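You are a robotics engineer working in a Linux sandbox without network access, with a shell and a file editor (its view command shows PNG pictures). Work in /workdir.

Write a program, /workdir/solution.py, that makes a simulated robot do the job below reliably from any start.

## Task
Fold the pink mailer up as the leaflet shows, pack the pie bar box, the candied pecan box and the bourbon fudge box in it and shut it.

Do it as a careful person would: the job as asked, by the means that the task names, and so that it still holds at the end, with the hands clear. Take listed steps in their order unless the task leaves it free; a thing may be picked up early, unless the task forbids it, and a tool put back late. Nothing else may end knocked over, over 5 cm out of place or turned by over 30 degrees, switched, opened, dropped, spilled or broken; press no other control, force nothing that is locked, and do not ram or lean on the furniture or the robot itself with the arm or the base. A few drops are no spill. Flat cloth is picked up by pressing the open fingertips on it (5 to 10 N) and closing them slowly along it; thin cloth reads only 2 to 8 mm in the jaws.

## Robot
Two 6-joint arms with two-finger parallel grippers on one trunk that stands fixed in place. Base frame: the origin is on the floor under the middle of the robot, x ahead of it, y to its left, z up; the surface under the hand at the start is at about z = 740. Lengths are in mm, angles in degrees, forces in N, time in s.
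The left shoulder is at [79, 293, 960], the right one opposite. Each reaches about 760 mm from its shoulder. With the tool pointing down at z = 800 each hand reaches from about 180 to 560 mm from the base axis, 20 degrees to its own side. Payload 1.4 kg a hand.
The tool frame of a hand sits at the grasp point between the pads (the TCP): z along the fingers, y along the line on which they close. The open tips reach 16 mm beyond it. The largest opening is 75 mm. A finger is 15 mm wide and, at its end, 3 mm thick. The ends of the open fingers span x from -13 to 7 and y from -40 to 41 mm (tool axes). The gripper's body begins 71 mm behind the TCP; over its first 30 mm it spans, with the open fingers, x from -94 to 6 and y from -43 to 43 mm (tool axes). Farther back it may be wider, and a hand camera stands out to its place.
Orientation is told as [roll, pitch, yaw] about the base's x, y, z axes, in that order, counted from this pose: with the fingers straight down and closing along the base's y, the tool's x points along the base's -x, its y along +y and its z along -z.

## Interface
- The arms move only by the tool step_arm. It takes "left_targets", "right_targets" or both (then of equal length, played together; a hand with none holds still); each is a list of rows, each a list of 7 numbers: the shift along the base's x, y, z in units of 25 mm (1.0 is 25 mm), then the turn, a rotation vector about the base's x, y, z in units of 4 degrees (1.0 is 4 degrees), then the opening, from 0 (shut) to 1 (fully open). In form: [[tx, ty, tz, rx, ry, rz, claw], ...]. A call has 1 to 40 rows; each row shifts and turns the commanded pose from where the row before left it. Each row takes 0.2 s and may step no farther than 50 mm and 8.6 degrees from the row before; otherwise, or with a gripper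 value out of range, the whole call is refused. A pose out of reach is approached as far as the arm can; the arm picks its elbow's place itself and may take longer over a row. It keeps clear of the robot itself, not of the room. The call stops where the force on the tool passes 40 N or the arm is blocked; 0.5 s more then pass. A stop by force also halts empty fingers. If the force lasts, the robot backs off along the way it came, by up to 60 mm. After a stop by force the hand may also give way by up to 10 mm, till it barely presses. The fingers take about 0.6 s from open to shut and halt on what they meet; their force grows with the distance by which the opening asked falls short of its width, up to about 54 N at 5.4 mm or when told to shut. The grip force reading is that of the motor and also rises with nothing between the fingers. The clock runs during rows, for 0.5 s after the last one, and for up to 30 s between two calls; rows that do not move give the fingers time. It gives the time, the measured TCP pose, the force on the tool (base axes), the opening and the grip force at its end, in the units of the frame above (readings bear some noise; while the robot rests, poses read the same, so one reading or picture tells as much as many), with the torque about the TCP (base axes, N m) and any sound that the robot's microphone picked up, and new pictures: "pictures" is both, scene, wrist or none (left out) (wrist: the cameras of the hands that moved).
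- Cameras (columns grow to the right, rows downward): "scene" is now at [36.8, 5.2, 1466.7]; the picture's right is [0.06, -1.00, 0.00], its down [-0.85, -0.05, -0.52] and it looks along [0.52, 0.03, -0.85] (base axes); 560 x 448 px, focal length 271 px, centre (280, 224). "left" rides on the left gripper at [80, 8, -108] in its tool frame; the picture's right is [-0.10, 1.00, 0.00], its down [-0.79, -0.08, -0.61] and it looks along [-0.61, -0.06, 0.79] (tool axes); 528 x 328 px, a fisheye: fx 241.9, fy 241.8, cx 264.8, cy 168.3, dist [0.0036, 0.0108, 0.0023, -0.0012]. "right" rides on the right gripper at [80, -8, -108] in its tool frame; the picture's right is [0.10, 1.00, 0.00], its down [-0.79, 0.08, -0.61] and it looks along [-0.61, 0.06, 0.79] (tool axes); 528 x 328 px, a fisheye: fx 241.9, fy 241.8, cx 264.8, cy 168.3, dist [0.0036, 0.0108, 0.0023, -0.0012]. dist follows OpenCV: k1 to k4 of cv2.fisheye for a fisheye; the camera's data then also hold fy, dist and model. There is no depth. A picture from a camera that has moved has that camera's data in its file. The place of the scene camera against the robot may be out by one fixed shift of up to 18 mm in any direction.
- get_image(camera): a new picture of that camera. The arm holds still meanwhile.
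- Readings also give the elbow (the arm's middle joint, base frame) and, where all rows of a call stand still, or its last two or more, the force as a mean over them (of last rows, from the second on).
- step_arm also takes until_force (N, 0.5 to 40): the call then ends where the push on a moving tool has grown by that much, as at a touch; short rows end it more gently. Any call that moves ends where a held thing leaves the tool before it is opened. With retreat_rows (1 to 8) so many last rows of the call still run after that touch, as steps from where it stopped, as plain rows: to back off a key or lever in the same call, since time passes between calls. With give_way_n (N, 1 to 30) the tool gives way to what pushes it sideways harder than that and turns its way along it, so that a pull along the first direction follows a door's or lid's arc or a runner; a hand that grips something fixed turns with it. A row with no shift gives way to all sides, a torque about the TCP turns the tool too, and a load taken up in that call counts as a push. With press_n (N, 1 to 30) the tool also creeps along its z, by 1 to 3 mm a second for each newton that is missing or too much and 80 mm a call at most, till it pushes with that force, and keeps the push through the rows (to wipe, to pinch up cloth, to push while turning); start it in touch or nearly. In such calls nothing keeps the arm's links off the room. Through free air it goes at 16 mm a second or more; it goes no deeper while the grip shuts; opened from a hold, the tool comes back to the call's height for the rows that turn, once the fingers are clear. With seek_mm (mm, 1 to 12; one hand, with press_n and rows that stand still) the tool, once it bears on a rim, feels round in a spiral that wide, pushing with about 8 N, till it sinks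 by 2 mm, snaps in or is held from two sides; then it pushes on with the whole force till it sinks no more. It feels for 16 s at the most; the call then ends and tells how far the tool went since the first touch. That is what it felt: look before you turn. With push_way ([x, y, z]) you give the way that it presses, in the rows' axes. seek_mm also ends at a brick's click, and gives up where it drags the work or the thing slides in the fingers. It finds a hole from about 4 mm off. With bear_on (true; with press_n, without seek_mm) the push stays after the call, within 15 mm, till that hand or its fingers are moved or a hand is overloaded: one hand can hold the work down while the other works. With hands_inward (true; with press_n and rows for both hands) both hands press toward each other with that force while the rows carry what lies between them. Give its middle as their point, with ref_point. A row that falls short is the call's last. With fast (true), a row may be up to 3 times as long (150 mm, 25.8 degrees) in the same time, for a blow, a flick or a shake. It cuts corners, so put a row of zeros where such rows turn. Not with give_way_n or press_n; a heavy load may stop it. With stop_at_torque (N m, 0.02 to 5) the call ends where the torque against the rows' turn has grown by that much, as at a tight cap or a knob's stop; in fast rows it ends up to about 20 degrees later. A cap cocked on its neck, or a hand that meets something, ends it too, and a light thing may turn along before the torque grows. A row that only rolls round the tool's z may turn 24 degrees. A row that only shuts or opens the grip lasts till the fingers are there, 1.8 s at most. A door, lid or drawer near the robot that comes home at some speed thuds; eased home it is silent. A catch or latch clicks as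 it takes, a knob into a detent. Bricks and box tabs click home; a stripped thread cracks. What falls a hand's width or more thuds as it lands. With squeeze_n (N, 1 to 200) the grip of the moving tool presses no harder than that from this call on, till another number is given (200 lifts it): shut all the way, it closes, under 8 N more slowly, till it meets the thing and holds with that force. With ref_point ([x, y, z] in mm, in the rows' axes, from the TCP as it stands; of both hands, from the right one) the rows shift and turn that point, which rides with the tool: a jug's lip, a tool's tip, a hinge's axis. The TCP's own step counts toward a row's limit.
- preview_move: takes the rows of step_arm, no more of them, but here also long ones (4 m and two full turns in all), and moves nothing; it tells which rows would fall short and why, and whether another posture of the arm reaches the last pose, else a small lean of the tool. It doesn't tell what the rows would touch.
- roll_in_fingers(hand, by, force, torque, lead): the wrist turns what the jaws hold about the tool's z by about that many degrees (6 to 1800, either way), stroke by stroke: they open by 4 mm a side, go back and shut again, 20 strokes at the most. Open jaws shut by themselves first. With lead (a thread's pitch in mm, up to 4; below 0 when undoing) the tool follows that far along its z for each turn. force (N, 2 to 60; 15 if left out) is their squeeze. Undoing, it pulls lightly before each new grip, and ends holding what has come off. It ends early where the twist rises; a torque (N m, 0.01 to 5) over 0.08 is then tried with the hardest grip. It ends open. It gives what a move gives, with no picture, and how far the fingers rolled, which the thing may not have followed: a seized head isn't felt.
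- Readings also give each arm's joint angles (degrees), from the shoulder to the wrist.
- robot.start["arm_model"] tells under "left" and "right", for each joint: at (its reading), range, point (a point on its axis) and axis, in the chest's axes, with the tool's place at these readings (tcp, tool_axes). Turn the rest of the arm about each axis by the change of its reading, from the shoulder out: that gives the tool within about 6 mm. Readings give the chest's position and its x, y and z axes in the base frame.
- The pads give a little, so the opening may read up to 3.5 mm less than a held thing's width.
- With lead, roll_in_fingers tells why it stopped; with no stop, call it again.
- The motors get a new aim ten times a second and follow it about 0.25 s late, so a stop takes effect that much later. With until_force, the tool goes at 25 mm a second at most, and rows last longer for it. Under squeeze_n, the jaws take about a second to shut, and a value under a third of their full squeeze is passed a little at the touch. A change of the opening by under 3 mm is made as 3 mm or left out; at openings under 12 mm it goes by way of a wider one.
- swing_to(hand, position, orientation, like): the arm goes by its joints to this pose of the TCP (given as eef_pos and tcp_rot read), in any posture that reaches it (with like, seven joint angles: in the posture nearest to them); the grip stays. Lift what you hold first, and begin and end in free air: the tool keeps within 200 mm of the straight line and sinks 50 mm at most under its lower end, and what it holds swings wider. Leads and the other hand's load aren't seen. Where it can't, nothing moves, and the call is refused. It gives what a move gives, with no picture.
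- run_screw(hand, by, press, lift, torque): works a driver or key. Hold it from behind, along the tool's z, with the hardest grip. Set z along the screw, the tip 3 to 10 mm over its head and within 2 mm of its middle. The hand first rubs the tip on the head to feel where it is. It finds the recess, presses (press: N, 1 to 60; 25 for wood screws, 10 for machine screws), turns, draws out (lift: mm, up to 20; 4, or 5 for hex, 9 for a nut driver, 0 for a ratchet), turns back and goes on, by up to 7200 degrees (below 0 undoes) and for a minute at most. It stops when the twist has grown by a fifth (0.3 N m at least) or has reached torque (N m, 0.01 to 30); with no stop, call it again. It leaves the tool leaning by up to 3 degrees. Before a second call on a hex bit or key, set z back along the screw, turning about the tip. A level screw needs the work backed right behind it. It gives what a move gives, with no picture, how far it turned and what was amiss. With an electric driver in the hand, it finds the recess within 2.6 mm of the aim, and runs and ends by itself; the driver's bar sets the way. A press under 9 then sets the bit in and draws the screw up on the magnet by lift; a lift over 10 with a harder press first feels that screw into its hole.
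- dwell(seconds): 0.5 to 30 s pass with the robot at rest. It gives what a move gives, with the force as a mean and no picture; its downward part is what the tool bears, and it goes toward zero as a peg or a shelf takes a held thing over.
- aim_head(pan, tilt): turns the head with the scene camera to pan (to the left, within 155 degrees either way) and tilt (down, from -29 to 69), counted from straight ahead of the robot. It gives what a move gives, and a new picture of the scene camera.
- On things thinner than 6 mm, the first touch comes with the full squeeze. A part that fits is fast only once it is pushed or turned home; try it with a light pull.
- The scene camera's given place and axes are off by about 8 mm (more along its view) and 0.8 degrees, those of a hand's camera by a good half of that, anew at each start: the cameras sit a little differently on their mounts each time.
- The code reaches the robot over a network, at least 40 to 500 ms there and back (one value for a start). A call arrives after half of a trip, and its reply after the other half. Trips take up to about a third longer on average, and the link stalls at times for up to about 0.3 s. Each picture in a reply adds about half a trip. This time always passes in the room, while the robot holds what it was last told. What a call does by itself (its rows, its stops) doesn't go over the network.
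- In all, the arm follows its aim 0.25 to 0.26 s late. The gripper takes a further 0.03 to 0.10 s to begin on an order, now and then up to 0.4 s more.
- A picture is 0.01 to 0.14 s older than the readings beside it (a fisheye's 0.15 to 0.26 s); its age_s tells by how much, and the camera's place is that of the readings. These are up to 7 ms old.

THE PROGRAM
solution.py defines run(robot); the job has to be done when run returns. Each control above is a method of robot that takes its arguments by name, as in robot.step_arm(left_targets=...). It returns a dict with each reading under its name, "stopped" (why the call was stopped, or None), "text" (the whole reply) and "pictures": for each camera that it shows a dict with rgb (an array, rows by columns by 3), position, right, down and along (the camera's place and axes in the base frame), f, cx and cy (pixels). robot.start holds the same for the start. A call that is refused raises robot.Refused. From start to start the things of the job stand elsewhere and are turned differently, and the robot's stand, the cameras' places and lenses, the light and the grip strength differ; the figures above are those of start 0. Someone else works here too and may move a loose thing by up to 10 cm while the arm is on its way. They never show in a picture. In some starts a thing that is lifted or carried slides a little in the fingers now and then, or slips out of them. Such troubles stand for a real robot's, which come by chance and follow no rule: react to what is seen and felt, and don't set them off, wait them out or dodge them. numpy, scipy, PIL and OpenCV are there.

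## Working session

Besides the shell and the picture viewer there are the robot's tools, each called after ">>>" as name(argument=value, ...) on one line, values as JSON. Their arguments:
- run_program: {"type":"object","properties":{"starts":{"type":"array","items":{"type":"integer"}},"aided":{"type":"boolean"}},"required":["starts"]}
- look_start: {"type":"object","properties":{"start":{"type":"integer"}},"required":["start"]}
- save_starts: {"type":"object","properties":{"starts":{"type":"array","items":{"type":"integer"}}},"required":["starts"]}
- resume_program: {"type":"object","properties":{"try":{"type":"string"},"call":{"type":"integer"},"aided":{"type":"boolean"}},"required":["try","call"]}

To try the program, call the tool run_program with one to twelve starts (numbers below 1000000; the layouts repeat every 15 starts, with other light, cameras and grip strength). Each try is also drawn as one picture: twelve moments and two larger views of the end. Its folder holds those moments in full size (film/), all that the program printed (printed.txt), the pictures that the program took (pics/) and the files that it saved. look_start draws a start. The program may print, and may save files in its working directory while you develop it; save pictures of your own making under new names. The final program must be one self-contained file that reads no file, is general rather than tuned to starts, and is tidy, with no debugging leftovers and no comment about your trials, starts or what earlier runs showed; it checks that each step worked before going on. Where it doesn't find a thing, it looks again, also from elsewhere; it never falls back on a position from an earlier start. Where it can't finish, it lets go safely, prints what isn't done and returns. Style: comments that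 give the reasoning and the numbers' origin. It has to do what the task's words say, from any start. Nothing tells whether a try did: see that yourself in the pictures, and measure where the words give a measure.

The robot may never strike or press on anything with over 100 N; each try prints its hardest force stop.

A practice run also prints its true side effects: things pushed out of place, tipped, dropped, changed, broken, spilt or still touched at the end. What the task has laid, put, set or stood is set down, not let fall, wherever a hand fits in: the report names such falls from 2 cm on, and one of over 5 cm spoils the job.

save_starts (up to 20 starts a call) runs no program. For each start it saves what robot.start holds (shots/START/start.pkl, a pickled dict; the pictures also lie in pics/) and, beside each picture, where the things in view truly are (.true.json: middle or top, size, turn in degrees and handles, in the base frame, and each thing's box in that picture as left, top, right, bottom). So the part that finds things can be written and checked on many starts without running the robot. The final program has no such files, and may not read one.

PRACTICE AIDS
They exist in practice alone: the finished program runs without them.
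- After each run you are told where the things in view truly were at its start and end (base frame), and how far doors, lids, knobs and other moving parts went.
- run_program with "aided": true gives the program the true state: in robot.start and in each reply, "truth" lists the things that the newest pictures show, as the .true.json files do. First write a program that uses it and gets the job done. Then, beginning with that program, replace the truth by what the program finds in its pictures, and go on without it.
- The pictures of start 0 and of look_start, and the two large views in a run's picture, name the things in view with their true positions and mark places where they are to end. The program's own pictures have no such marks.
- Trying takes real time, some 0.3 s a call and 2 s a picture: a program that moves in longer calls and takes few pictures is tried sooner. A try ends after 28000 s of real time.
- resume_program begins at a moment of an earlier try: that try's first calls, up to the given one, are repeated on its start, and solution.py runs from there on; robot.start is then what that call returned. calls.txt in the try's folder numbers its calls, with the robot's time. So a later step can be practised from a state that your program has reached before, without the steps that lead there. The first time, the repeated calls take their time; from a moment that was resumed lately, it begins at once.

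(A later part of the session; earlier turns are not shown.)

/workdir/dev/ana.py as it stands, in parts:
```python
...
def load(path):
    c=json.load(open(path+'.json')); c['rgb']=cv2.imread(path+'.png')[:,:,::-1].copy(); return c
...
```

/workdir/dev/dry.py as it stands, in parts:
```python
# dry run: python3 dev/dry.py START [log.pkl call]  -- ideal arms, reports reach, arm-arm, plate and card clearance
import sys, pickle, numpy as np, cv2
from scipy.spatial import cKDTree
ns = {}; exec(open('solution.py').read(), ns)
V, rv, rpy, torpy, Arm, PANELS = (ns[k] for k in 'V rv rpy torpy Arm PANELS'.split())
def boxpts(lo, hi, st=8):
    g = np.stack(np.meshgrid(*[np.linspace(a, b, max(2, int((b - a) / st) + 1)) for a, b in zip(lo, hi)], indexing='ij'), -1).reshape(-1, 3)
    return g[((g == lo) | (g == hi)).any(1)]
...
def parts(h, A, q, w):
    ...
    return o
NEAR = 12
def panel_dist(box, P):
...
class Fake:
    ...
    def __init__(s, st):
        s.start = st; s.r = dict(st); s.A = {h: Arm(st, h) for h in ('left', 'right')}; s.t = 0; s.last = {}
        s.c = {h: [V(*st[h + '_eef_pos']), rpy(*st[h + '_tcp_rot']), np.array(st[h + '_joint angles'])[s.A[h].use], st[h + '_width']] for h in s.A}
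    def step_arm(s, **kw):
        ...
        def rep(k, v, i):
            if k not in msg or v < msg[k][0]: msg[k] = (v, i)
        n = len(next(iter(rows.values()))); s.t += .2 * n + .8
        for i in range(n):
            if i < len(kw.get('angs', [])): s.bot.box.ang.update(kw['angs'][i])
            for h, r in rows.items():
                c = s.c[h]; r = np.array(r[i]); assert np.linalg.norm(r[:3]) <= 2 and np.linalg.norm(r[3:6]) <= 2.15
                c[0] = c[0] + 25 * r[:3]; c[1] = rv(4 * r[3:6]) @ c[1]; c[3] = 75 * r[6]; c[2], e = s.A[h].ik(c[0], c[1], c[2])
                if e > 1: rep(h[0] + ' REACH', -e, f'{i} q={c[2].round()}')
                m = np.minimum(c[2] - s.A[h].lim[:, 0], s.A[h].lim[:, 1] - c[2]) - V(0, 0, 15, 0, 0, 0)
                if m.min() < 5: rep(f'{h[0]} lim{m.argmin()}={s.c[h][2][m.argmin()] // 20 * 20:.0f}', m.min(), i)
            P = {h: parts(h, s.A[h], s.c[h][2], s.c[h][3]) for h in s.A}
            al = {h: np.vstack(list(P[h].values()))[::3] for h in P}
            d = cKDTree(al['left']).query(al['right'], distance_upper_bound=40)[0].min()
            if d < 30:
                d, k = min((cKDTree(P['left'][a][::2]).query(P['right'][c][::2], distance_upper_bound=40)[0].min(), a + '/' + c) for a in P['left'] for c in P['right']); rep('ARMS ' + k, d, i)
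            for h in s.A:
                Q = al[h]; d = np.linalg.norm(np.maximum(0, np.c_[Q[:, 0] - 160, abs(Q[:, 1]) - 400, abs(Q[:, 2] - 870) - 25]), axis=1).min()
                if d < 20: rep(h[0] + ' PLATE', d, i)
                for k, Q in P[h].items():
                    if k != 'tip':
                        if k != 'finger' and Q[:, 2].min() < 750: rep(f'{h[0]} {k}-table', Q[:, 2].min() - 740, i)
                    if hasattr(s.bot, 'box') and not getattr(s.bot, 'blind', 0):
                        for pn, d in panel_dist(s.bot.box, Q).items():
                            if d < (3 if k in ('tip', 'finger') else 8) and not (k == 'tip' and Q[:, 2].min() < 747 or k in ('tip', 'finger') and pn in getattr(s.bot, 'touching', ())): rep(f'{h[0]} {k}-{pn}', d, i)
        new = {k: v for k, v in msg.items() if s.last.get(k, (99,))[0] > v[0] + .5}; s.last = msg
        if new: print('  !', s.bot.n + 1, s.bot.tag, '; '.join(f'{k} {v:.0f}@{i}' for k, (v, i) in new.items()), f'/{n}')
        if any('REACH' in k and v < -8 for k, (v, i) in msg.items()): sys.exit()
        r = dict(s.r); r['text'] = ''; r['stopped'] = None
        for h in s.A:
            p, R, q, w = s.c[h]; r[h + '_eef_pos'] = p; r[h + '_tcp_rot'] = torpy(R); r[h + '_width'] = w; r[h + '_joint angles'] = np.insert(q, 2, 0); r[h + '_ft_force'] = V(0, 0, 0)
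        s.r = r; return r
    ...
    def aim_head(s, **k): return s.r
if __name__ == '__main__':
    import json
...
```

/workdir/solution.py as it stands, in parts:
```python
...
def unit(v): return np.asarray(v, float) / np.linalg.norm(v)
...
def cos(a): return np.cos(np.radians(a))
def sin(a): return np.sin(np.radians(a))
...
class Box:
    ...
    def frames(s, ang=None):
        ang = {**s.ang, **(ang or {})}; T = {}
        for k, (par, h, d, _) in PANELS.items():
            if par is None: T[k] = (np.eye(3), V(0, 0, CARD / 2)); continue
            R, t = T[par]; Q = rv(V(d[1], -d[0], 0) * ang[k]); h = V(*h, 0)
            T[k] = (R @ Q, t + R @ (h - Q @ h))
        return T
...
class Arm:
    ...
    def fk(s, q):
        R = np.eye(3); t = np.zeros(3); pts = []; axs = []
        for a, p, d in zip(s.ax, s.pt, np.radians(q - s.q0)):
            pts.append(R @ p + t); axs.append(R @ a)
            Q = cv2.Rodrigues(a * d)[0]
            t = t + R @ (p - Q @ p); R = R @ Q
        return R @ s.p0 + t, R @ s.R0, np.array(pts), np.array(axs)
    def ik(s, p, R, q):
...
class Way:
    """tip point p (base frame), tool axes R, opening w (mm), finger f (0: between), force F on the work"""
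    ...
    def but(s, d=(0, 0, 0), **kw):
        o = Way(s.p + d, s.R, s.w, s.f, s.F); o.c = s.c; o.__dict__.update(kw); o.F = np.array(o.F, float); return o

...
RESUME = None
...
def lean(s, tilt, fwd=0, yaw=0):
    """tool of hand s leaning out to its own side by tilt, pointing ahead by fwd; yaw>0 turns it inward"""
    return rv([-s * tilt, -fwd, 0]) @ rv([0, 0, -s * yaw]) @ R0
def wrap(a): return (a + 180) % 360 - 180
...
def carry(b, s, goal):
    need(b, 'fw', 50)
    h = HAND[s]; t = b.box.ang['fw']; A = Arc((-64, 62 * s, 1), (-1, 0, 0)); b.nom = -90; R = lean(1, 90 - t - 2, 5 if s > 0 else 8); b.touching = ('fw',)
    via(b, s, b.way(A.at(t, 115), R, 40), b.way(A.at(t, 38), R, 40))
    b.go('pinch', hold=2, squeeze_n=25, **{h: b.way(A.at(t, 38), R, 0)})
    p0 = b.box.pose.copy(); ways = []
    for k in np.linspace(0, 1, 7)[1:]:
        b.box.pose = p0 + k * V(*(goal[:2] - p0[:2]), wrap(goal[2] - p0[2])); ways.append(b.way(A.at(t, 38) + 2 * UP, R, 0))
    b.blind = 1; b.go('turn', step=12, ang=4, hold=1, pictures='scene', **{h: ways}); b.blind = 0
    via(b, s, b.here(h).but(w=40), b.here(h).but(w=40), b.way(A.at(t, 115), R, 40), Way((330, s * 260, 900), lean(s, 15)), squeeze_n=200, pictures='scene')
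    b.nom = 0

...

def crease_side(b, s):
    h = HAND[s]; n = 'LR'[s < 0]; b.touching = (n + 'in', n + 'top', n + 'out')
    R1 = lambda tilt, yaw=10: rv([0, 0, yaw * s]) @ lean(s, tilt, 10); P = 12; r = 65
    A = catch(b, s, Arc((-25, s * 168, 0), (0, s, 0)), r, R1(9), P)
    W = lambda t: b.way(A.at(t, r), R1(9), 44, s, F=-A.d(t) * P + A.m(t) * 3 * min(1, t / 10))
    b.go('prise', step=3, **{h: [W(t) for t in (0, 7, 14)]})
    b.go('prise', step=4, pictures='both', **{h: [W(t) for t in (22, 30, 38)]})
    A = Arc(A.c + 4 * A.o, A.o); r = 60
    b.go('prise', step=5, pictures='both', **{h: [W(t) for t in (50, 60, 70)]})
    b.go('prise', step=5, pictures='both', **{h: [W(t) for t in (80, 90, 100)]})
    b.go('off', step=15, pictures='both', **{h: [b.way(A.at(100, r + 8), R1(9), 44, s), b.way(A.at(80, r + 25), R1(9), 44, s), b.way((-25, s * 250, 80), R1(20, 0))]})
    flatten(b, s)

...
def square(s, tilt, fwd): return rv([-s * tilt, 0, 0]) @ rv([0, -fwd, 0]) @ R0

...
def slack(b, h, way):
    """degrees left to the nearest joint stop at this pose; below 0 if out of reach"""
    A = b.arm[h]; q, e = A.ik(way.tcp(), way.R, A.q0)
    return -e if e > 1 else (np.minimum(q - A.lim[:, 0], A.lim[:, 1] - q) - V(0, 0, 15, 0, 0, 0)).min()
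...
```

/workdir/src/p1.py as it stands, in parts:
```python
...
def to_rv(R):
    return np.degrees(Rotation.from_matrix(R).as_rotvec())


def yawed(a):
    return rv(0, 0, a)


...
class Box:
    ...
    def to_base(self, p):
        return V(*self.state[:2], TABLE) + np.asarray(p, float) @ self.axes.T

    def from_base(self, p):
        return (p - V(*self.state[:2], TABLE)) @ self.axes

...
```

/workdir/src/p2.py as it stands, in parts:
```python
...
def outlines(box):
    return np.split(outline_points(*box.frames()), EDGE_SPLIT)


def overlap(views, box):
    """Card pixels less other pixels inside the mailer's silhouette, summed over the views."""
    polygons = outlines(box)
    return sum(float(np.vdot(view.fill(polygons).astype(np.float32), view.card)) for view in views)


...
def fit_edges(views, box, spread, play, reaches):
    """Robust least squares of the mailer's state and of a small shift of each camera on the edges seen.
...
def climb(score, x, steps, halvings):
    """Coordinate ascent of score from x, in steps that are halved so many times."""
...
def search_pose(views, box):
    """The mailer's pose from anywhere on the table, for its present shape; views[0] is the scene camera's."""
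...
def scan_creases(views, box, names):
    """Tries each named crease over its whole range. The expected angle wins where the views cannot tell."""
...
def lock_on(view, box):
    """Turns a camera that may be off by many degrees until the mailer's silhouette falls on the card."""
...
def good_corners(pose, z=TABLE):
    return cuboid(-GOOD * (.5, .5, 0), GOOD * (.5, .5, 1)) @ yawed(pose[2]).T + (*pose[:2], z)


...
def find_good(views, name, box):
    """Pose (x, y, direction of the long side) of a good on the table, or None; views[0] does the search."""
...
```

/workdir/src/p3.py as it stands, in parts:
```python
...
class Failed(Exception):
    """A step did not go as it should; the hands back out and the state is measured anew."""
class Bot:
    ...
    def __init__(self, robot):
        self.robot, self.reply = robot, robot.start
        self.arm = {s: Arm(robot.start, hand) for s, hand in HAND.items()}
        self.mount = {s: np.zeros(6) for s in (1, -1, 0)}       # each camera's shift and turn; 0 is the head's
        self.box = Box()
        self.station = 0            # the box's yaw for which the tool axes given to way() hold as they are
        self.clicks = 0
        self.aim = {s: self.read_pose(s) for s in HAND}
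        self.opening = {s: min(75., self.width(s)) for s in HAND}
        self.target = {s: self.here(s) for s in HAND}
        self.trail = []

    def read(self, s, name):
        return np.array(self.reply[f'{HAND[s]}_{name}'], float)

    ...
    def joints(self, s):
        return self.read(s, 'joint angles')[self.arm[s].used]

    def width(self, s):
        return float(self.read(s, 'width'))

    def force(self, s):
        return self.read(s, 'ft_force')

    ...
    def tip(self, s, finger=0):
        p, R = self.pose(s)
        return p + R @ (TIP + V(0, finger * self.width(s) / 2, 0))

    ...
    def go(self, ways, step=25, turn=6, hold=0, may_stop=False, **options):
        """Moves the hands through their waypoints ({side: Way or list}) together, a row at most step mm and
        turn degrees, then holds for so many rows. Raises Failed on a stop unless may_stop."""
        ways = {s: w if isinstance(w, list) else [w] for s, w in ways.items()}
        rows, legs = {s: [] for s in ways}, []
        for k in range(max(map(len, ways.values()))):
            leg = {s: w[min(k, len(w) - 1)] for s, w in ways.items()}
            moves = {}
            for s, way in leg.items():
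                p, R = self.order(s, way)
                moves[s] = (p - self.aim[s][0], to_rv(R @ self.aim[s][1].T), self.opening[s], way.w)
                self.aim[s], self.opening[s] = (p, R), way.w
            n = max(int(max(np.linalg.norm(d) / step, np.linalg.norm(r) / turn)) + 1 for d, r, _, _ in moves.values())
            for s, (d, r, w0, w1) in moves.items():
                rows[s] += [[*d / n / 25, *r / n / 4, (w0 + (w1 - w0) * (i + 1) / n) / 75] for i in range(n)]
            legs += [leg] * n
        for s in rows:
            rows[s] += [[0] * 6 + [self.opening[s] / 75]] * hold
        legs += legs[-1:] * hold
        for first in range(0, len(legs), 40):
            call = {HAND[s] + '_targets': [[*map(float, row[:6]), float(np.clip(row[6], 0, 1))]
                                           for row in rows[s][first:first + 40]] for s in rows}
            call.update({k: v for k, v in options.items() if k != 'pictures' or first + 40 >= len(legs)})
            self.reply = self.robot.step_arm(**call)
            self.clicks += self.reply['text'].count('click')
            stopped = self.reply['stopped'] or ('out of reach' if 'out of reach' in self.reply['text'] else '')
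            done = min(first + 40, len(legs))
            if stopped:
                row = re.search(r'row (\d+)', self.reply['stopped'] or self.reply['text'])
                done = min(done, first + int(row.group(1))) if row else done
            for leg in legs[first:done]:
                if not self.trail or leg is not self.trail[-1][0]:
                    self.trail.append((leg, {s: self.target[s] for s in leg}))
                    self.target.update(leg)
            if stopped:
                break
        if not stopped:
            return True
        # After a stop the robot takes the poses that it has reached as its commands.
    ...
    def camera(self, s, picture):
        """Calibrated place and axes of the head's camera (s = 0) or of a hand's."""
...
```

```bash
cd /workdir && python3 - <<'E'
import re
s=open('src/p3.py').read()
a=s.index("            for leg in legs[first:done]:"); b=s.index("            if stopped:\n                break")
s=s[:a]+"            self.target.update(legs[done - 1])\n"+s[b:]
s=s.replace("        self.trail = []\n","""        self.busy = 1               # the hand that moved last
        self.grip_point = None      # where the holding fingertip was when the box's place was last updated
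        self.goods = {}             # poses of the goods on the table
        self.packed = []
        self.latched = {s: 0 for s in HAND}     # clicks heard of each inner wall's two tabs
        self.tries = {}
""")
s=s.replace("        rows, legs = {s: [] for s in ways}, []\n","        rows, legs = {s: [] for s in ways}, []\n        self.busy = list(ways)[-1]\n")
open('src/p3.py','w').write(s)
E
cat > src/p4.py <<'E'

# -------------------------------------------------------------------------------------- looking


def post(s):
    """Where a hand waits between steps: beside the mailer, its camera looking at it from the side."""
    return Way((385, s * 255, 960), lean(s, 30, 8, 75))


def aside(s):
    """Where an arm hides nothing of the table from the head's camera."""
    return Way((255, s * 540, 950), lean(s, 8, 8))


def look_from(bot, place, pictures='both'):
    """Brings both hands to place(side); the two still rows let the arms settle before the pictures."""
    bot.go({s: place(s) for s in HAND}, step=40, turn=8, hold=2, pictures=pictures)
    return list(bot.views().values())


def spreads(pose, creases):
    return np.r_[pose, pose, pose / 3, np.full(len(NAMES) - 1, creases)]


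def find_blank(bot):
    """Finds the flat blank with the head's camera; gives that view, fitted to it, and the fit's information."""
    for pan, tilt in ((0, 58), (0, 50), (20, 58), (-20, 58), (0, 66)):
        bot.go({s: aside(s) for s in HAND}, step=40, turn=8)
        bot.reply = bot.robot.aim_head(pan=pan, tilt=tilt)
        view = bot.views()[0]
        bot.box = Box(search_pose([view], Box()))
        info, matched = fit_edges([view], bot.box, spreads(10, .01), (10, 1), (6, 4, 3, 2))
        if matched > .6:
            return view, info
    raise Failed('the flat mailer is not to be seen')


# Tip x, y from the hands' midline, height, tilt, fwd, yaw: poses as varied as those of the work to come.
CALIBRATION_POSES = ((400, 170, 170, 25, 10, 20), (380, 130, 120, 25, 12, 75), (450, 140, 80, 55, 15, 85),
                     (440, 120, 70, 58, 25, 0), (340, 150, 60, 50, 5, -15), (330, 120, 70, 12, 8, 0),
                     (470, 110, 90, 5, 30, 10), (420, 140, 110, 0, 5, 80), (350, 160, 100, 40, 25, 45),
                     (460, 170, 60, 20, 5, -20), (390, 110, 150, 45, 0, 10), (430, 120, 60, 30, 20, 55))


def calibrate(bot):
    """Finds the joints' offsets and the cameras' mounts from pictures of the flat blank.

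    The read poses of the hands are off by up to 6 degrees, the folds need them within about 2 mm. Each
    picture tells how its camera must move for the blank's outline to fit; these moves are explained by six
    offsets and a mount per arm, the head camera's mount and the blank's pose (33 unknowns)."""
    find_blank(bot)
    midline = np.clip(bot.box.to_base((50, 0, 0))[1], -60, 60)
    shots = [bot.reply]
    for k, (x, y, z, *angles) in enumerate(CALIBRATION_POSES):
        shift = midline + (0, 50, -50)[k % 3]
        bot.go({s: Way((x, shift + s * y, TABLE + z), lean(s, *angles), 30) for s in HAND},
               step=35, turn=8, hold=2, pictures='wrist', may_stop=True)
        shots.append(bot.reply)
    view = look_from(bot, aside, 'scene')[0]
    last, box = bot.reply, bot.box.but()
    if np.linalg.norm(search_pose([view], box)[:2] - box.pose[:2]) > 18:
        raise Failed('the mailer was moved during the calibration')
    first = {1: 0, -1: 12, 0: 24}
    prior = np.diag(1 / np.r_[np.tile([2.5] * 6 + [4] * 3 + [.6] * 3, 2), [8] * 3, [.8] * 3, [20, 20, 3]] ** 2)
    x = np.zeros(33)
    for reaches in ((14, 8, 5, 3, 3), (6, 4, 3, 2)):
        data = []
        for bot.reply in shots:
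            for s, view in bot.views().items():
                p, R, J = view.p, view.R, np.zeros((6, 33))
                if reaches[0] > 10:
                    lock_on(view, bot.box)
                info, matched = fit_edges([view], bot.box.but(), spreads(.01, .01), (15, 5), reaches)
                if matched < .6:
                    continue
                if s:
                    _, _, points, axes = bot.arm[s].fk(bot.joints(s))
                    J[:, first[s]:first[s] + 6] = np.vstack([np.radians(np.cross(axes, p - points)).T, axes.T])
                m = first[s] + 6 * abs(s)
                J[:3, m:m + 3] = J[3:, m + 3:m + 6] = R
                J[:2, 30:32] = -np.eye(2)
                J[:, 32] = -np.r_[np.radians(np.cross(UP, p - bot.box.to_base((0, 0, 0)))), UP]
                # The joints' play leaves each picture about 0.6 mm and 0.2 degrees off on its own.
                cover = np.linalg.inv(info[-6:, -6:] + 1e-4 * np.eye(6)) + np.diag([.36] * 3 + [.04] * 3)
                data.append((s, J, np.r_[view.p - p, to_rv(view.R @ R.T)], np.linalg.inv(cover)))
        d = np.zeros(33)
        for k in range(6):
            misses = [(y - J @ d) @ W @ (y - J @ d) for _, J, y, W in data]
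            rows = [(J, y, W / (1 + min(k, 1) * miss / 20)) for (_, J, y, W), miss in zip(data, misses)]
            d = np.linalg.solve(prior + sum(J.T @ W @ J for J, _, W in rows),
                                sum(J.T @ W @ y for J, y, W in rows) - prior @ x)
        x += d
        bot.box.state[:3] += d[30:]
        for s, m in first.items():
            bot.mount[s] = bot.mount[s] + d[m + 6 * abs(s):][:6]
            if s:
                bot.arm[s].offsets = bot.arm[s].offsets + d[m:m + 6]
    bot.reply = last
    agreeing = [s for (s, *_), miss in zip(data, misses) if miss < 30]
    if min(agreeing.count(s) for s in HAND) < 7:
        raise Failed('the calibration pictures disagree')


def survey(bot, *creases):
    """Measures the mailer from both posts and the head; creases names those that may be far from expected."""
    views = look_from(bot, post)
    found = []
    for anywhere in (False, True):
        box, cameras = bot.box.but(), [copy.copy(view) for view in views]
        if anywhere:
            box.state[:3] = search_pose(views, box)
        for _ in range(2):
            box.state[:3] = climb(lambda p: overlap(views, box.but(p)), box.pose, (8, 8, 3), 2)[0]
            scan_creases(views, box, creases)
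        _, matched = fit_edges(cameras, box, spreads(6, 6), (.8, .25), (7, 5, 4, 3, 2))
        found.append((matched, box))
        if matched > .7:
            break
    bot.matched, bot.box = max(found, key=lambda f: f[0])


def via(bot, s, *ways, **options):
    return bot.go({s: list(ways)}, **options)


def withdraw(bot):
    """Backs both hands out from wherever they are: along the fingers, which taper, then over the lid."""
    for s in (bot.busy, -bot.busy):
        here = bot.here(s)
        if np.linalg.norm(here.p - post(s).p) < 30:
            continue
        here = here.but(w=min(75, bot.width(s) + 8))
        via(bot, s, here, hold=2, may_stop=True, squeeze_n=200)
        via(bot, s, here.but(-110 * here.R[:, 2]), step=12, may_stop=True)
        x, y, _ = bot.tip(s)
        if s * y < 120:
            via(bot, s, Way((min(x, 360), y, 990), lean(s, 50, 10)), step=15, may_stop=True)
        via(bot, s, post(s), may_stop=True)


# ---------------------------------------------------------------------------------------- goods

WORK_ZONE = (-365, 330)         # y between which the blank and the fingers sweep the table


def locate_goods(bot, names):
    """Finds these goods on the table with the arms aside, turning the head for any that it misses."""
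    for name in names:
        bot.goods.pop(name, None)
    bot.go({s: aside(s) for s in HAND}, step=40, turn=8)
    for pan in (0, 25, -25):
        bot.reply = bot.robot.aim_head(pan=pan, tilt=58)
        views = [bot.views()[0]]
        for name in set(names) - set(bot.goods):
            pose = find_good(views, name, bot.box)
            if pose is not None:
                bot.goods[name] = pose
        if set(names) <= set(bot.goods):
            break
    if pan:
        bot.reply = bot.robot.aim_head(pan=0, tilt=58)


def grip_way(s, pose, fwd, z=TABLE):
    """Jaws round a good that lies at pose, the tool pointing along it by fwd.

    The pads reach ahead of a leaning tip, so the tip goes 12 mm short of the middle, 10 mm over the ground."""
    Z = yawed(pose[2])
    return Way(V(*pose[:2], z) + Z @ V(-12, 0, 10), Z @ lean(s, 0, fwd), 72)


def choose_grip(bot, pose, leans):
    """The hand, the good's pose as seen from the end that is gripped, and the lean; None if out of reach."""
    s = 1 if pose[1] > 0 else -1
    options = []
    for flip in (0, 180):
        for rank, fwd in enumerate(leans):
            way = grip_way(s, pose + (0, 0, flip), fwd)
            room = min(bot.arm[s].slack(w) for w in (way, way.but(60 * UP)))
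            if room > 3:
                options.append((min(room, 12) - 3 * rank, flip, fwd))
    if options:
        _, flip, fwd = max(options)
        return s, pose + (0, 0, flip), fwd


def rake(bot, pose):
    """Draws a good that no grip reaches toward the shoulder, with the fingertips behind it."""
    s = 1 if pose[1] > 0 else -1
    away = V(*pose[:2], 0) - V(*bot.arm[s].points[0, :2], 0)
    heading = np.degrees(np.arctan2(away[1], away[0]))
    u, skew = unit(away), heading - pose[2]
    edge = min(GOOD[0] / 2 / (abs(cos(skew)) + 1e-6), (GOOD[1] / 2 + 12 * abs(cos(skew))) / (abs(sin(skew)) + 1e-6))
    for fwd in (25, 33, 40, 46):        # beyond 46 degrees the hand's camera would touch the table
        behind = Way(V(*pose[:2], TABLE + 9) + u * (edge + 16 + fwd / 4), yawed(heading) @ lean(s, 0, fwd), 20)
        if bot.arm[s].slack(behind.but(30 * UP)) > -1:
            break
    via(bot, s, behind.but(70 * UP - 60 * u), behind.but(30 * UP), may_stop=True)
    drawn = behind.but(-u * np.clip(np.linalg.norm(away) - 430, 60, 140))
    via(bot, s, behind, drawn, drawn.but(10 * u + 5 * UP), drawn.but(80 * UP + 10 * u), step=12, may_stop=True)


def pick(bot, name, leans):
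    """Grips and lifts a good. Gives the hand and its lean, or None if no grip with these leans reaches it."""
    for _ in range(3):
        choice = choose_grip(bot, bot.goods[name], leans)
        if choice is None:
            return None
        s, pose, fwd = choice
        way = grip_way(s, pose, fwd)
        via(bot, s, way.but(60 * UP), step=35, turn=8, hold=2, pictures='wrist')
        # Someone may have moved it meanwhile, and the hand's camera sees it better anyway.
        seen = find_good([bot.views()[s]], name, bot.box)
        if seen is None:
            raise Failed(f'the {name} box is not where it was')
        bot.goods[name] = seen
        if np.linalg.norm(seen[:2] - pose[:2]) < 25:
            break
    way = grip_way(s, V(*seen[:2], pose[2] + wrap(2 * (seen[2] - pose[2])) / 2), fwd)
    via(bot, s, way.but(30 * UP), way, step=12, hold=1)
    via(bot, s, way.but(w=0), hold=4, squeeze_n=16)
    convey(bot, s, way.but(35 * UP, w=0))
    return s, fwd


def convey(bot, s, *ways, **options):
    """Moves a gripped good and checks that it is still between the jaws."""
    if not via(bot, s, *ways, may_stop=True, **options) or not 39 < bot.width(s) < 51:
        raise Failed('the good is not in the hand, or it met something')


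def gap_to(pose, others):
    """Least distance on the table from a good's centre line to these outlines, less half the good's width."""
    line = [V(*pose[:2]) + t * V(cos(pose[2]), sin(pose[2])) for t in (-30, 0, 30)]
    return min(-cv2.pointPolygonTest(cv2.convexHull(P[:, :2].astype(np.float32)), tuple(p), True)
               for P in others for p in line) - GOOD[1] / 2


def in_the_way(pose):
    y = good_corners(pose)[:, 1]
    return y.max() > WORK_ZONE[0] and y.min() < WORK_ZONE[1]


def park(bot, name):
    """Lays a good beside the work zone, lengthwise, where it is easy to grip again."""
    held = pick(bot, name, (27, 15, 36, 4))
    if held is None:
        rake(bot, bot.goods[name])
        return
    s, fwd = held
    others = outlines(bot.box) + [good_corners(pose) for other, pose in bot.goods.items() if other != name]
    spots = [V(x, y, 0) for y in ((420, 500) if s > 0 else (-440, -400)) for x in (420, 370, 480)]
    spot = max(spots, key=lambda pose: min(gap_to(pose, others), 45))
    way = grip_way(s, spot, fwd).but(w=0)
    convey(bot, s, way.but(35 * UP), step=20)
    convey(bot, s, way.but(F=-2 * UP), step=10, hold=1)
    via(bot, s, way.but(w=66), way.but(w=68), way.but(70 * UP, w=68), step=15, squeeze_n=200)


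def clear_table(bot):
    """Parks every good that lies where the mailer is to be folded."""
    for _ in range(9):
        locate_goods(bot, GOODS)
        names = [name for name, pose in bot.goods.items() if in_the_way(pose)]
        if not names:
            return
        try:
            park(bot, max(names, key=lambda name: abs(bot.goods[name][1])))
        except Failed:
            withdraw(bot)


# --------------------------------------------------------------------------- moving the mailer

ACROSS = V(397, 30, -90)        # lid to the right: each long crease lies between the hands
AHEAD = V(430, 0, 0)            # lid away from the robot: each side faces a hand
NEAR = V(382, 0, 0)             # the same, with the wings in reach

DRAG_SPOTS = [(x, s * y) for s in HAND for x, y in
              ((-92, 128), (92, 128), (207, 120), (280, 45), (0, 205), (0, 135), (-95, 55), (190, 45))]


def drag(bot, goal):
    """One stroke of both fingertips pressed on the flat blank, toward the goal pose.

    Finger and table grip the card about equally, so the fingers must be far apart and on small flaps to turn
    it, and about a tenth of the turn is lost. They keep 285 mm ahead, where there is always table."""
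    box = bot.box
    pivot, end = box.to_base((50, 0, 0)), Box(goal).to_base((50, 0, 0))
    best = (-np.inf,)
    for turn in {np.clip(1.12 * wrap(goal[2] - box.pose[2]), -most, most) for most in (75, 55, 35, 15)}:
        paths = np.array([[pivot + t * (end - pivot) + yawed(t * turn) @ (box.to_base((*spot, CARD)) - pivot)
                           for t in np.linspace(0, 1, 9)] for spot in DRAG_SPOTS])
        usable = {s: paths[(paths[..., 0].min(1) > 285) & (paths[..., 0].max(1) < 580)
                           & (np.linalg.norm(paths[..., :2] - bot.arm[s].points[0, :2], axis=2).max(1) < 550)]
                  for s in HAND}
        for left in usable[1]:
            for right in usable[-1]:
                apart = (left - right)[:, 1].min()
                score = abs(turn) + min(np.linalg.norm(left[0] - right[0]), 400) / 3 + apart / 20
                if apart > 160 and score > best[0]:
                    best = (score, {1: left, -1: right}, turn / 1.12)
    if len(best) == 1:
        raise Failed('no place to press on the blank')
    _, path, turn = best

    def way(s, k):
        p = path[s][k]
        return Way(p, lean(s, 8 + max(0, 100 - s * p[1]) / 8, np.interp(p[0], [400, 600], [0, 25])))

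    bot.go({s: way(s, 0).but(30 * UP) for s in HAND}, step=35, turn=8)
    bot.go({s: way(s, 0).but(F=-6 * UP) for s in HAND}, step=10, hold=1)
    bot.go({s: [way(s, k).but(F=3 * unit(path[s][k] - path[s][k - 1]) - 6 * UP) for k in range(1, 9)]
            for s in HAND}, step=14, hold=1)
    bot.go({s: [bot.here(s).but(z * UP) for z in (3, 45)] for s in HAND}, step=12)
    yaw = box.pose[2] + turn
    box.state[:3] = (*(end - yawed(yaw) @ V(50, 0, 0))[:2], yaw)


def front_grip(box, y, flip, tilt, up=38):
    """Jaws astride the front wall at Y = y, so far up the wall, leaning along it by tilt."""
    R = box.axes @ rv(0, box['front'] - 90, 0) @ rv(tilt, 0, 0) @ yawed(flip) @ DOWNWARD
    return Way(box.to_base(box.on('front', -64 - up, y, 0)), R)


def seize(bot, s, way, squeeze):
    via(bot, s, way.but(-80 * way.R[:, 2], w=40), step=35, turn=8)
    via(bot, s, way.but(w=40), step=20)
    via(bot, s, way, hold=3, squeeze_n=squeeze)
    if not 1 < bot.width(s) < 8:
        raise Failed('the front wall is not between the jaws')


def let_go(bot, s):
    here = bot.here(s).but(w=40)
    via(bot, s, here, here, here.but(-80 * here.R[:, 2]), squeeze_n=200)


def carry(bot, goal):
    """Pinches the front wall and slides the mailer as far toward the goal pose as one wrist can turn."""
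    box = bot.box
    change = V(*(goal[:2] - box.pose[:2]), wrap(goal[2] - box.pose[2]))
    stages = [box.but(box.pose + t * change) for t in np.linspace(0, 1, 7)]
    options = []
    for s in HAND:
        for grip in [(s * 45, flip, tilt) for flip in (90, -90) for tilt in (0, 12, -12)]:
            ways = [front_grip(stage, *grip) for stage in stages]
            room = [bot.arm[s].slack(way) if s * way.p[1] > -45 else -1
                    for way in [front_grip(box, *grip, up=118)] + ways]
            n = (np.minimum.accumulate(room) > 6).sum()
            options.append((n, min(*room[:max(n, 1)], 20) - abs(grip[2]) / 4, s, ways))
    n, _, s, ways = max(options, key=lambda option: option[:2])
    if n < 3:
        raise Failed('the front wall is out of reach')
    seize(bot, s, ways[0], 30)
    via(bot, s, *[way.but(2 * UP) for way in ways[1:n - 1]], step=12, turn=4, hold=1)
    bot.box = stages[n - 2]
    let_go(bot, s)

E
cat > src/p5.py <<'E'

# -------------------------------------------------------------------------------------- folding
# The creases are far stiffer than the card is heavy, so one hand holds the mailer down while the other folds.
# A crease springs back to about 0.55 * (farthest angle - 8 degrees), so each is bent well past its goal.


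class Arc:
    """The swing of a flap about a hinge point, from direction out (0 degrees) toward direction up (90)."""

    def __init__(self, hinge, out, up=UP):
        self.hinge, self.out, self.up = V(*hinge), V(*out), V(*up)

    def along(self, t):
        return self.out * cos(t) + self.up * sin(t)

    def onward(self, t):
        return self.up * cos(t) - self.out * sin(t)

    def at(self, t, r, behind=0):
        return self.hinge + r * self.along(t) - behind * self.onward(t)


def hold(bot, s, x, y, R, force, pull=0):
    """Presses a shut hand on the card at (x, y). It touches first: loaded in the air, it would swerve."""
    via(bot, s, bot.way((x, y, 25), R))
    via(bot, s, bot.way((x, y, CARD), R, F=-3 * UP), step=10, hold=1)
    x, y, _ = bot.box.from_base(bot.tip(s))
    via(bot, s, bot.way((x, y, CARD), R, F=(pull, 0, -force)), step=8)
    bot.grip_point = bot.tip(s)


def follow(bot, s):
    """The holding hand yields sideways, and the mailer goes with it."""
    bot.box.state[:2] += (bot.tip(s) - bot.grip_point)[:2]
    bot.grip_point = bot.tip(s)


def lifted(bot, s, *heights):
    return [bot.here(s).but(z * UP) for z in heights]


def hold_floor(bot, s, force=13):
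    """Holds the mailer by its floor, leaning so as to clear the front wall, the lid and the other hand."""
    R = lean(s, 18, 24)
    via(bot, s, bot.way((-45, s * 110, 150), R), bot.way((-35, s * 35, 110), R), bot.way((-14, s * 22, 60), R), step=35)
    hold(bot, s, -6, s * 18, R, force)


def leave_floor(bot, s):
    R = lean(s, 18, 24)
    via(bot, s, *lifted(bot, s, 3), bot.way((-14, s * 22, 60), R), bot.way((-38, s * 35, 120), R),
        bot.way((-45, s * 150, 160), R))


def tuck_gap(box):
    """Height of the tuck flap's edge over the table."""
    return box.on('tuck', 308, 0, -CARD / 2)[2]


def prise_lid(bot):
    """No finger gets under the flat blank. So one is pushed against the tuck flap's edge and lifts it by
    friction until the lid's crease keeps a few degrees."""
    R = yawed(-10) @ lean(-1, 9, 10)
    hold_R = lean(1, 25, 8)
    bot.go({1: bot.way((100, -10, 50), hold_R), -1: bot.way((320, 0, 40), R, 44, -1)}, step=35, turn=8)
    hold(bot, 1, 102, -10, hold_R, 17, pull=-3)
    push = 9

    def way(p, F=(0, 0, 0)):
        return bot.way(p, R, 44, -1, F)

    via(bot, -1, way((319, 0, 15)))
    via(bot, -1, way((319, 0, 0), (0, 0, -7)), step=6, hold=1)
    via(bot, -1, way((304, 0, 0), (-5, 0, -8)), way((303, 0, 0), (-push, 0, -11)), step=5, hold=1)
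    x = bot.box.from_base(bot.tip(-1, -1))[0]
    if abs(x - 302) > 12:
        raise Failed('the fingertip did not catch the edge')
    arc = Arc((x - 181, 0, 0), (1, 0, 0))
    for step, angles in ((5, (0, 5, 10)), (8, (17, 24, 31))):
        via(bot, -1, *[way(arc.at(t, 181), -push * arc.along(t) + 1.7 * min(1, t / 8) * arc.onward(t)) for t in angles],
            step=step)
    via(bot, -1, way(arc.at(31, 186) + 5 * UP), way(arc.at(31, 210) + 5 * UP), step=12)
    via(bot, 1, *lifted(bot, 1, 3, 50))
    bot.box['lid'] = 4
    return 'lid',


def crease_tuck(bot):
    """Gets a finger under the tuck flap and creases it: raised, it is the ramp that lets a finger under the lid."""
    arc = Arc((251, 0, 1), (1, 0, 0))
    z = np.clip(tuck_gap(bot.box) - 4, 6, 9)

    def way(t, load=1):
        R = lean(-1, np.interp(t, [30, 112], [52, 40]), 8)
        return bot.way(arc.at(t, 42, 2), R, 44, -1, load * (6 * arc.onward(t) - np.interp(t, [100, 120], [0, 2]) * arc.along(t)))

    R, hold_R = lean(-1, 52, 8), lean(1, 25, 8)
    bot.go({1: bot.way((100, -10, 50), hold_R), -1: bot.way((335, 0, 40), R, 44, -1)}, step=35, turn=8)
    hold(bot, 1, 102, -10, hold_R, 10)
    via(bot, -1, bot.way((325, 0, z), R, 44, -1), bot.way((295, 0, z), R, 44, -1), step=12)
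    via(bot, 1, *lifted(bot, 1, 3, 25))
    hold(bot, 1, 203, 0, lean(1, 48, 10), 16)
    via(bot, -1, *[way(t) for t in np.linspace(15, 112, 7)], step=12, hold=1)
    via(bot, -1, way(95, 0), way(75, 0), bot.way((300, 0, 45), R, 44, -1), bot.way((330, 0, 90), R, 44, -1), step=15)
    via(bot, 1, *lifted(bot, 1, 3, 50))
    bot.box['tuck'] = 57
    return 'tuck', 'lid'


def under_lid(t):
    """Tool axes for the right finger under the lid while that stands at t degrees."""
    return (yawed(np.interp(t, [90, 130], [-18, 0]))
            @ lean(-1, np.interp(t, [5, 30, 80, 150], [52, 72, 62, 22]), np.interp(t, [90, 150], [0, 12])))


def crease_front(bot):
    """Holds the front wall down and lifts all the rest by the lid, so that the wall rests raised afterwards."""
    arc, hold_R = Arc((-64, -15, 1), (1, 0, 0)), lean(1, 25, 8)
    bot.go({1: bot.way((-86, -10, 40), hold_R), -1: bot.way((320, -15, 60), under_lid(0))}, step=35, turn=8)
    hold(bot, 1, -86, -10, hold_R, 15)
    via(bot, -1, *[bot.way((x, -15, z), under_lid(0)) for x, z in ((290, 20), (275, 8), (245, 8))])
    via(bot, -1, *[bot.way(arc.at(t, r), under_lid(t), F=arc.onward(t)) for t, r in
                   ((2, 303), (5, 294), (10, 290), (20, 288), (30, 280), (40, 265), (50, 250), (58, 240))], step=12, hold=1)
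    via(bot, -1, *[bot.way(arc.at(t, r), under_lid(t)) for t, r in ((45, 262), (30, 285), (15, 300), (8, 320))],
        bot.way((310, -15, 50), under_lid(0)), bot.way((330, -15, 100), under_lid(0)), step=30)
    via(bot, 1, *lifted(bot, 1, 3, 50))
    bot.box = bot.box.but(front=16, lid=8)
    return 'front', 'back', 'lid'


def raise_walls(bot):
    """Folds the front wall over onto the floor and, while the left finger stays on it as the holder, the back
    wall likewise. Bent to 160 degrees they spring back to about upright."""
    front, back = Arc((-64, 25, 1), (-1, 0, 0)), Arc((64, 0, 1), (1, 0, 0))

    def left(t, load=1.):
        R = lean(1, np.interp(t, [30, 118, 150], [52, 38, 42]), 10)
        F = 5 * front.onward(t) - np.interp(t, [100, 120, 150], [0, 2, 1]) * front.along(t)
        return bot.way(front.at(t, 47, np.interp(t, [110, 140], [2, 4])), R, np.interp(t, [112, 140], [44, 0]), 1, load * F)

    def right(t, load=1.):
        r = np.interp(t, [58, 82, 112], [165, 88, 50])      # the finger slides from the lid down to the wall
        F = 300 / r * back.onward(t) - np.interp(t, [105, 125, 150], [0, 1.5, 1]) * back.along(t)
        return bot.way(back.at(t, r, 4), under_lid(t), F=load * F)

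    R, hold_R = lean(1, 52, 10), lean(-1, 42, 12)
    bot.go({1: bot.way((-150, 25, 50), R, 44, 1), -1: [bot.way((170, -15, 140), hold_R), bot.way((60, -15, 70), hold_R)]}, step=35)
    hold(bot, -1, 10, -5, hold_R, 16)
    via(bot, 1, bot.way((-142, 25, 8), R, 44, 1), bot.way((-116, 25, 8), R, 44, 1), step=12)
    via(bot, 1, *[left(t) for t in (20, 35, 50, 66, 81, 97, 112, 126, 140, 152)], step=10, hold=1)
    via(bot, 1, left(162, 3.6), step=6, hold=2)
    via(bot, 1, left(155, 2.6), step=6)
    follow(bot, -1)
    via(bot, -1, *lifted(bot, -1, 3), bot.way((60, 0, 70), hold_R),
        *[bot.way((x, 0, z), under_lid(0)) for x, z in ((290, 110), (320, 60), (290, 20), (275, 8), (245, 8))])
    via(bot, -1, *[right(t) for t in (4, 12, 24, 36, 47, 58, 64, 70, 76, 82)], step=14, hold=1)
    via(bot, -1, *[right(t) for t in (92, 102, 112, 120, 132, 142, 152)], step=12, hold=1)
    R = lean(1, 42, 10)
    via(bot, 1, *[left(t, 0).but(w=0) for t in (145, 125, 105, 85)], bot.way((-120, 5, 60), R), bot.way((-220, 5, 100), R), step=15)
    via(bot, -1, right(163, 3), step=6, hold=25)
    via(bot, -1, *[right(t, 0) for t in (145, 125, 110, 95, 79)], right(79, 0).but(bot.box.axes @ V(70, 0, 10)), step=15)
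    bot.box = bot.box.but(front=90, back=83, lid=0, tuck=44)
    for side in HAND.values():
        bot.box[side + ' front ear'], bot.box[side + ' back ear'] = -28, -13       # the floor bent them back
    return 'front', 'back', 'lid', 'tuck'


def fold_ear(bot, s, end):
    """Sweeps the ear on side s of the front (end = -1) or back wall (1) to 162 degrees.

    The finger pushes low: higher up it would twist the ear into the side flap."""
    wall = 'front' if end < 0 else 'back'
    name = f'{HAND[s]} {wall} ear'
    w, start = min(90, bot.box[wall] + 6), min(bot.box[name], 0)
    arc = Arc((end * (64 + 17 * cos(w)), s * 100, 3 + 17 * sin(w)), (0, s, 0), (-end * sin(w), 0, cos(w)))

    def R(t):
        return yawed(s * (15 if end < 0 else np.interp(t, [70, 150], [22, 40]))) @ lean(s, 54)

    def way(t, load=2):
        p = arc.at(t, 44, np.interp(t, [0, 60, 120], [9, 5, 7])) + 3 * UP * (t < 30)
        return bot.way(p, R(t), F=load * arc.onward(t))

    hold_floor(bot, -s, 14)
    entry = [(-110, 190, 140), (-110, 175, 40)] if end < 0 else [(20, 215, 120), (30, 190, 30), (92, 178, 22)]
    via(bot, s, *[bot.way((x, s * y, z), R(0)) for x, y, z in entry], bot.way(arc.at(start, 44) + (end * 32, 0, 0), R(0)))
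    via(bot, s, *[way(t) for t in (start, 20, 40, 60, 80, 100, 120, 140, 162)], step=12, hold=3)
    via(bot, s, *[way(t, 0) for t in (140, 120, 100, 80)], bot.way((end * 20, s * 150, 30), R(80)),
        bot.way((0, s * 200, 110), R(0)), step=18)
    leave_floor(bot, -s)
    bot.box[name] = 82
    return name, wall


def push_upright(bot, end):
    """Pushes the front or back wall, which the ears have pulled outward, up again."""
    wall, R = 'front' if end < 0 else 'back', yawed(-15 if end < 0 else -22) @ lean(-1, 54)

    def way(x, y, z=28, push=0):
        return bot.way((end * x, -y, z), R, F=(-end * push, 0, 0))

    hold_floor(bot, 1, 14)
    via(bot, -1, way(30, 215, 110), way(40, 185, 30), way(94, 160), way(94, 86))
    via(bot, -1, way(66, 86, push=2), step=12, hold=3)
    via(bot, -1, way(90, 90), way(90, 165), way(30, 200, 50), way(20, 220, 120), step=20)
    leave_floor(bot, 1)
    bot.box[wall] = 84
    return wall,


def crease_side(bot, s):
    """Rolls the mailer by its front wall onto side s, so that the table bends the side flap up at its root."""
    box = bot.box
    grip, hinge = front_grip(box, s * 55, -s * 90, 0), box.to_base((0, s * 103, 0))

    def way(a):
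        Q = box.axes @ rv(-s * a, 0, 0) @ box.axes.T
        return Way(hinge + Q @ (grip.p - hinge) + min(a, 30) / 2 * UP, Q @ grip.R)

    seize(bot, s, grip, 200)
    via(bot, s, *[way(a) for a in (15, 30, 45, 60)], step=15, turn=5, hold=2)
    via(bot, s, *[way(a) for a in (45, 30, 15, 0)], step=15, turn=5, hold=1)
    let_go(bot, s)
    box[HAND[s] + ' outer'] = 20
    return HAND[s] + ' outer',


def roll_side(bot, s):
    """Stands the side wall up and rolls its inner wall over the ears until both tabs click into the floor.

    The lower finger keeps the outer wall upright while the upper one folds the inner wall over; then both
    pinch the double wall lightly and slide down it."""
    arc, side = Arc((5, s * 103, 1), (0, s, 0)), HAND[s]

    def R(tilt):
        return square(s, tilt, 25)

    def outside(tilt, w, z, push, lift=0):
        return bot.way((5, s * 105, z), R(tilt), w, s, (0, -s * push, lift))

    def astride(w, z, down=0):
        return bot.way((5, s * 99, z), R(0), w, F=-down * UP)

    hold_floor(bot, -s)
    clicks = bot.clicks
    via(bot, s, bot.way((-5, s * 275, 120), R(30)), bot.way((5, s * 262, 15), R(55)), bot.way((5, s * 215, 15), R(55)))
    via(bot, s, *[bot.way(arc.at(t, 100, 2), R(55), w, -s, 1.5 * arc.onward(t))
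                  for t, w in ((12, 0), (30, 0), (50, 20), (70, 62), (88, 64))], step=12, hold=1)
    via(bot, s, outside(55, 64, 46, 6), step=8, hold=1)
    via(bot, s, outside(48, 62, 40, 7), outside(42, 57, 34, 7), outside(31, 50, 30, 6), step=6, turn=3, hold=1)
    # The tabs scrape over the floor for the last 20 degrees: the inner finger pushes low and pulls up a little.
    via(bot, s, outside(24, 50, 26, 5), outside(16, 45, 19, 5), outside(8, 38, 15, 5), outside(2, 31, 13, 5),
        step=6, turn=3, hold=1)
    via(bot, s, outside(0, 22, 13, 3, 4), outside(0, 14, 15, 3, 4), step=6, turn=3, hold=2)
    for _ in range(2):
        via(bot, s, astride(30, 20), astride(30, 36), step=8)
        via(bot, s, astride(0, 36), step=4, hold=3, squeeze_n=10)
        via(bot, s, astride(0, 30, 8), step=4, hold=2)
        via(bot, s, astride(0, 22, 12), step=4, hold=2)
        if bot.latched[s] + bot.clicks - clicks >= 2:
            break
    bot.latched[s] += bot.clicks - clicks
    here = bot.here(s).but(w=36)
    via(bot, s, here, here, astride(36, 110), bot.way((-20, s * 180, 160), R(15)), step=15, squeeze_n=200)
    leave_floor(bot, -s)
    bot.box = bot.box.but(**{f'{side} {name}': 90 for name in ('outer', 'top', 'inner', 'front ear', 'back ear')})
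    return side + ' outer', side + ' top'


def open_lid(bot):
    """Bends the lid back so that it rests about 25 degrees beyond upright and leaves room for the hands."""
    R = lean(1, 20, 42)
    hold_floor(bot, -1)
    via(bot, 1, bot.way((-20, 130, 130), R), bot.way((10, 65, 105), R))
    via(bot, 1, *[bot.way((x, 60, z), R) for x, z in ((50, 105), (100, 125), (145, 112))], step=15, hold=5)
    via(bot, 1, bot.way((90, 60, 130), R), bot.way((0, 130, 150), R))
    leave_floor(bot, -1)
    bot.box['lid'] = -26
    return 'lid', 'tuck'


def fold_wing(bot, s):
    """Folds a lid wing flat onto the lid between the jaws; it springs back to a little over 90 degrees."""
    name, box = HAND[s] + ' wing', bot.box.but(lid=bot.box['lid'] + 10)      # the lid yields by 10 degrees

    def way(y, ahead, w, push=(0, 0), yaw=0):
        R = yawed(s * yaw) @ rv(0, 12, 0) @ lean(s, 66, 0, 90)
        return bot.way(box.on('lid', 189, s * y, ahead), R, w, 1 if R[0, 1] < 0 else -1, (-push[0], -s * push[1], 0))

    clear = bot.way((20, s * 200, 150), lean(s, 45, 15, 45))
    hold_floor(bot, -s)
    via(bot, s, clear, way(185, -25, 0, yaw=20), way(165, -38, 0, yaw=20), way(132, -38, 0, yaw=20))
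    via(bot, s, way(132, -8, 0, (2, 0), 15), way(130, 7, 10, (3, 1), 10), way(122, 22, 30, (2, 1.5), 5),
        way(112, 31, 50, (1, 2)), way(100, 33, 64, (0, 2)), way(82, 33, 64, (0, 2)), step=12, hold=1)
    via(bot, s, way(80, 35, 38, (0, 2)), way(70, 27, 30, (0, 2)), way(66, 15, 18, (0, 1)), way(65, 2, 0), step=12, hold=2)
    via(bot, s, way(66, 20, 30), way(80, 33, 60), way(105, 33, 64), way(160, 33, 64), clear, step=14)
    leave_floor(bot, -s)
    bot.box[name] = 93
    return name, 'lid'

E
cat > src/p6.py <<'E'

# ------------------------------------------------------------------------------------- the job


def next_step(bot):
    """The first thing that the measured state still lacks: (function, its arguments, pose that it needs)."""
    box = bot.box
    if box['front'] < 45 or box['back'] < 45:
        if box['tuck'] < 30:
            return (prise_lid if tuck_gap(box) < 8 else crease_tuck), (), ACROSS
        return (crease_front if box['front'] < 9 else raise_walls), (), ACROSS
    for s, side in HAND.items():
        for end, wall in ((-1, 'front'), (1, 'back')):
            if box[f'{side} {wall} ear'] < 55:
                return fold_ear, (s, end), AHEAD
    for s in (-1, 1):
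        if bot.latched[s] < 2:
            for end, wall in ((-1, 'front'), (1, 'back')):
                if box[wall] < 78 and not any(bot.latched.values()):
                    return push_upright, (end,), AHEAD
            return (crease_side if box[HAND[s] + ' outer'] < 10 else roll_side), (s,), AHEAD
    if box['lid'] > -15:
        return open_lid, (), AHEAD
    for s, side in HAND.items():
        if box[side + ' wing'] < 80:
            return fold_wing, (s,), NEAR + (0, 0, s * 4)
    return None


def work(bot):
    while (step := next_step(bot)) is not None:
        action, arguments, pose = step
        box = bot.box
        tolerance = (20, 6) if box['front'] < 45 else (12, 5)
        if np.linalg.norm(box.pose[:2] - pose[:2]) > tolerance[0] or abs(wrap(box.pose[2] - pose[2])) > tolerance[1]:
            key, most = ('move for', action.__name__, *arguments), 8
            action, arguments = (drag if box['front'] < 45 else carry), (pose,)
        else:
            key, most = (action.__name__, *arguments), 4
        bot.tries[key] = bot.tries.get(key, 0) + 1
        if bot.tries[key] > most:
            raise Failed(f'{key} did not work')
        bot.station = pose[2]
        try:
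            changed = action(bot, *arguments) or ()
        except Failed:
            withdraw(bot)
            changed = NAMES[1:]
        survey(bot, *changed)


def run(robot):
    bot = Bot(robot)
    try:
        calibrate(bot)
        clear_table(bot)
        survey(bot)
        work(bot)
    except Failed as reason:
        withdraw(bot)
        print('Not finished:', reason)
E
cat > src/dbg.py <<'E'

# ================================================================ development harness (not in the final file)
import pickle, sys, time, traceback, base64
LOG = []; OUT = []; G = dict(n=0, truth={}, gauge=np.zeros(3), t0=time.time())
TN = {'lid': 'lid', 'tuck flap': 'tuck', 'front wall': 'front', 'back wall': 'back'}
for _sd in ('left', 'right'):
    for _a, _b in (('inner wall', 'inner'), ('wall top', 'top'), ('outer wall', 'outer'), ('lid wing', 'wing'), ('back ear', 'back ear'), ('front ear', 'front ear')): TN[_sd + ' ' + _a] = _sd + ' ' + _b
def short(n): w = n.split(); return n[:2] if len(w) == 1 else w[0][0].upper() + (w[1][:2] if len(w) == 2 else w[1][0] + 'e')
def say(*a, loud=False):
    OUT.append(' '.join(map(str, a)))
    if loud: print(OUT[-1])
def true_box(T=None):
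    b = Box(); b.tilt = 0
    for t in (T or G['truth']).values():
        if t['name'] == 'pink mailer': b.state[:3] = V(*t['centre'][:2], wrap(t['yaw'] + 90)); b.tilt = t['tilt']
        if 'now' in t and t['name'][12:] in TN: b[TN[t['name'][12:]]] = t['now']
    return b
def fmt(v): return ','.join(f'{x:.0f}' for x in v)
def state_line(b, names=None): return f"M[{fmt(b.pose)}]" + (f"t{b.tilt}" if getattr(b, 'tilt', 0) else '') + ' ' + ' '.join(f'{short(n)}{b[n]:.0f}' for n in NAMES[1:] if abs(b[n]) > 2 and (names is None or n in names))
def caller():
    f = sys._getframe(1); o = []
    while f:
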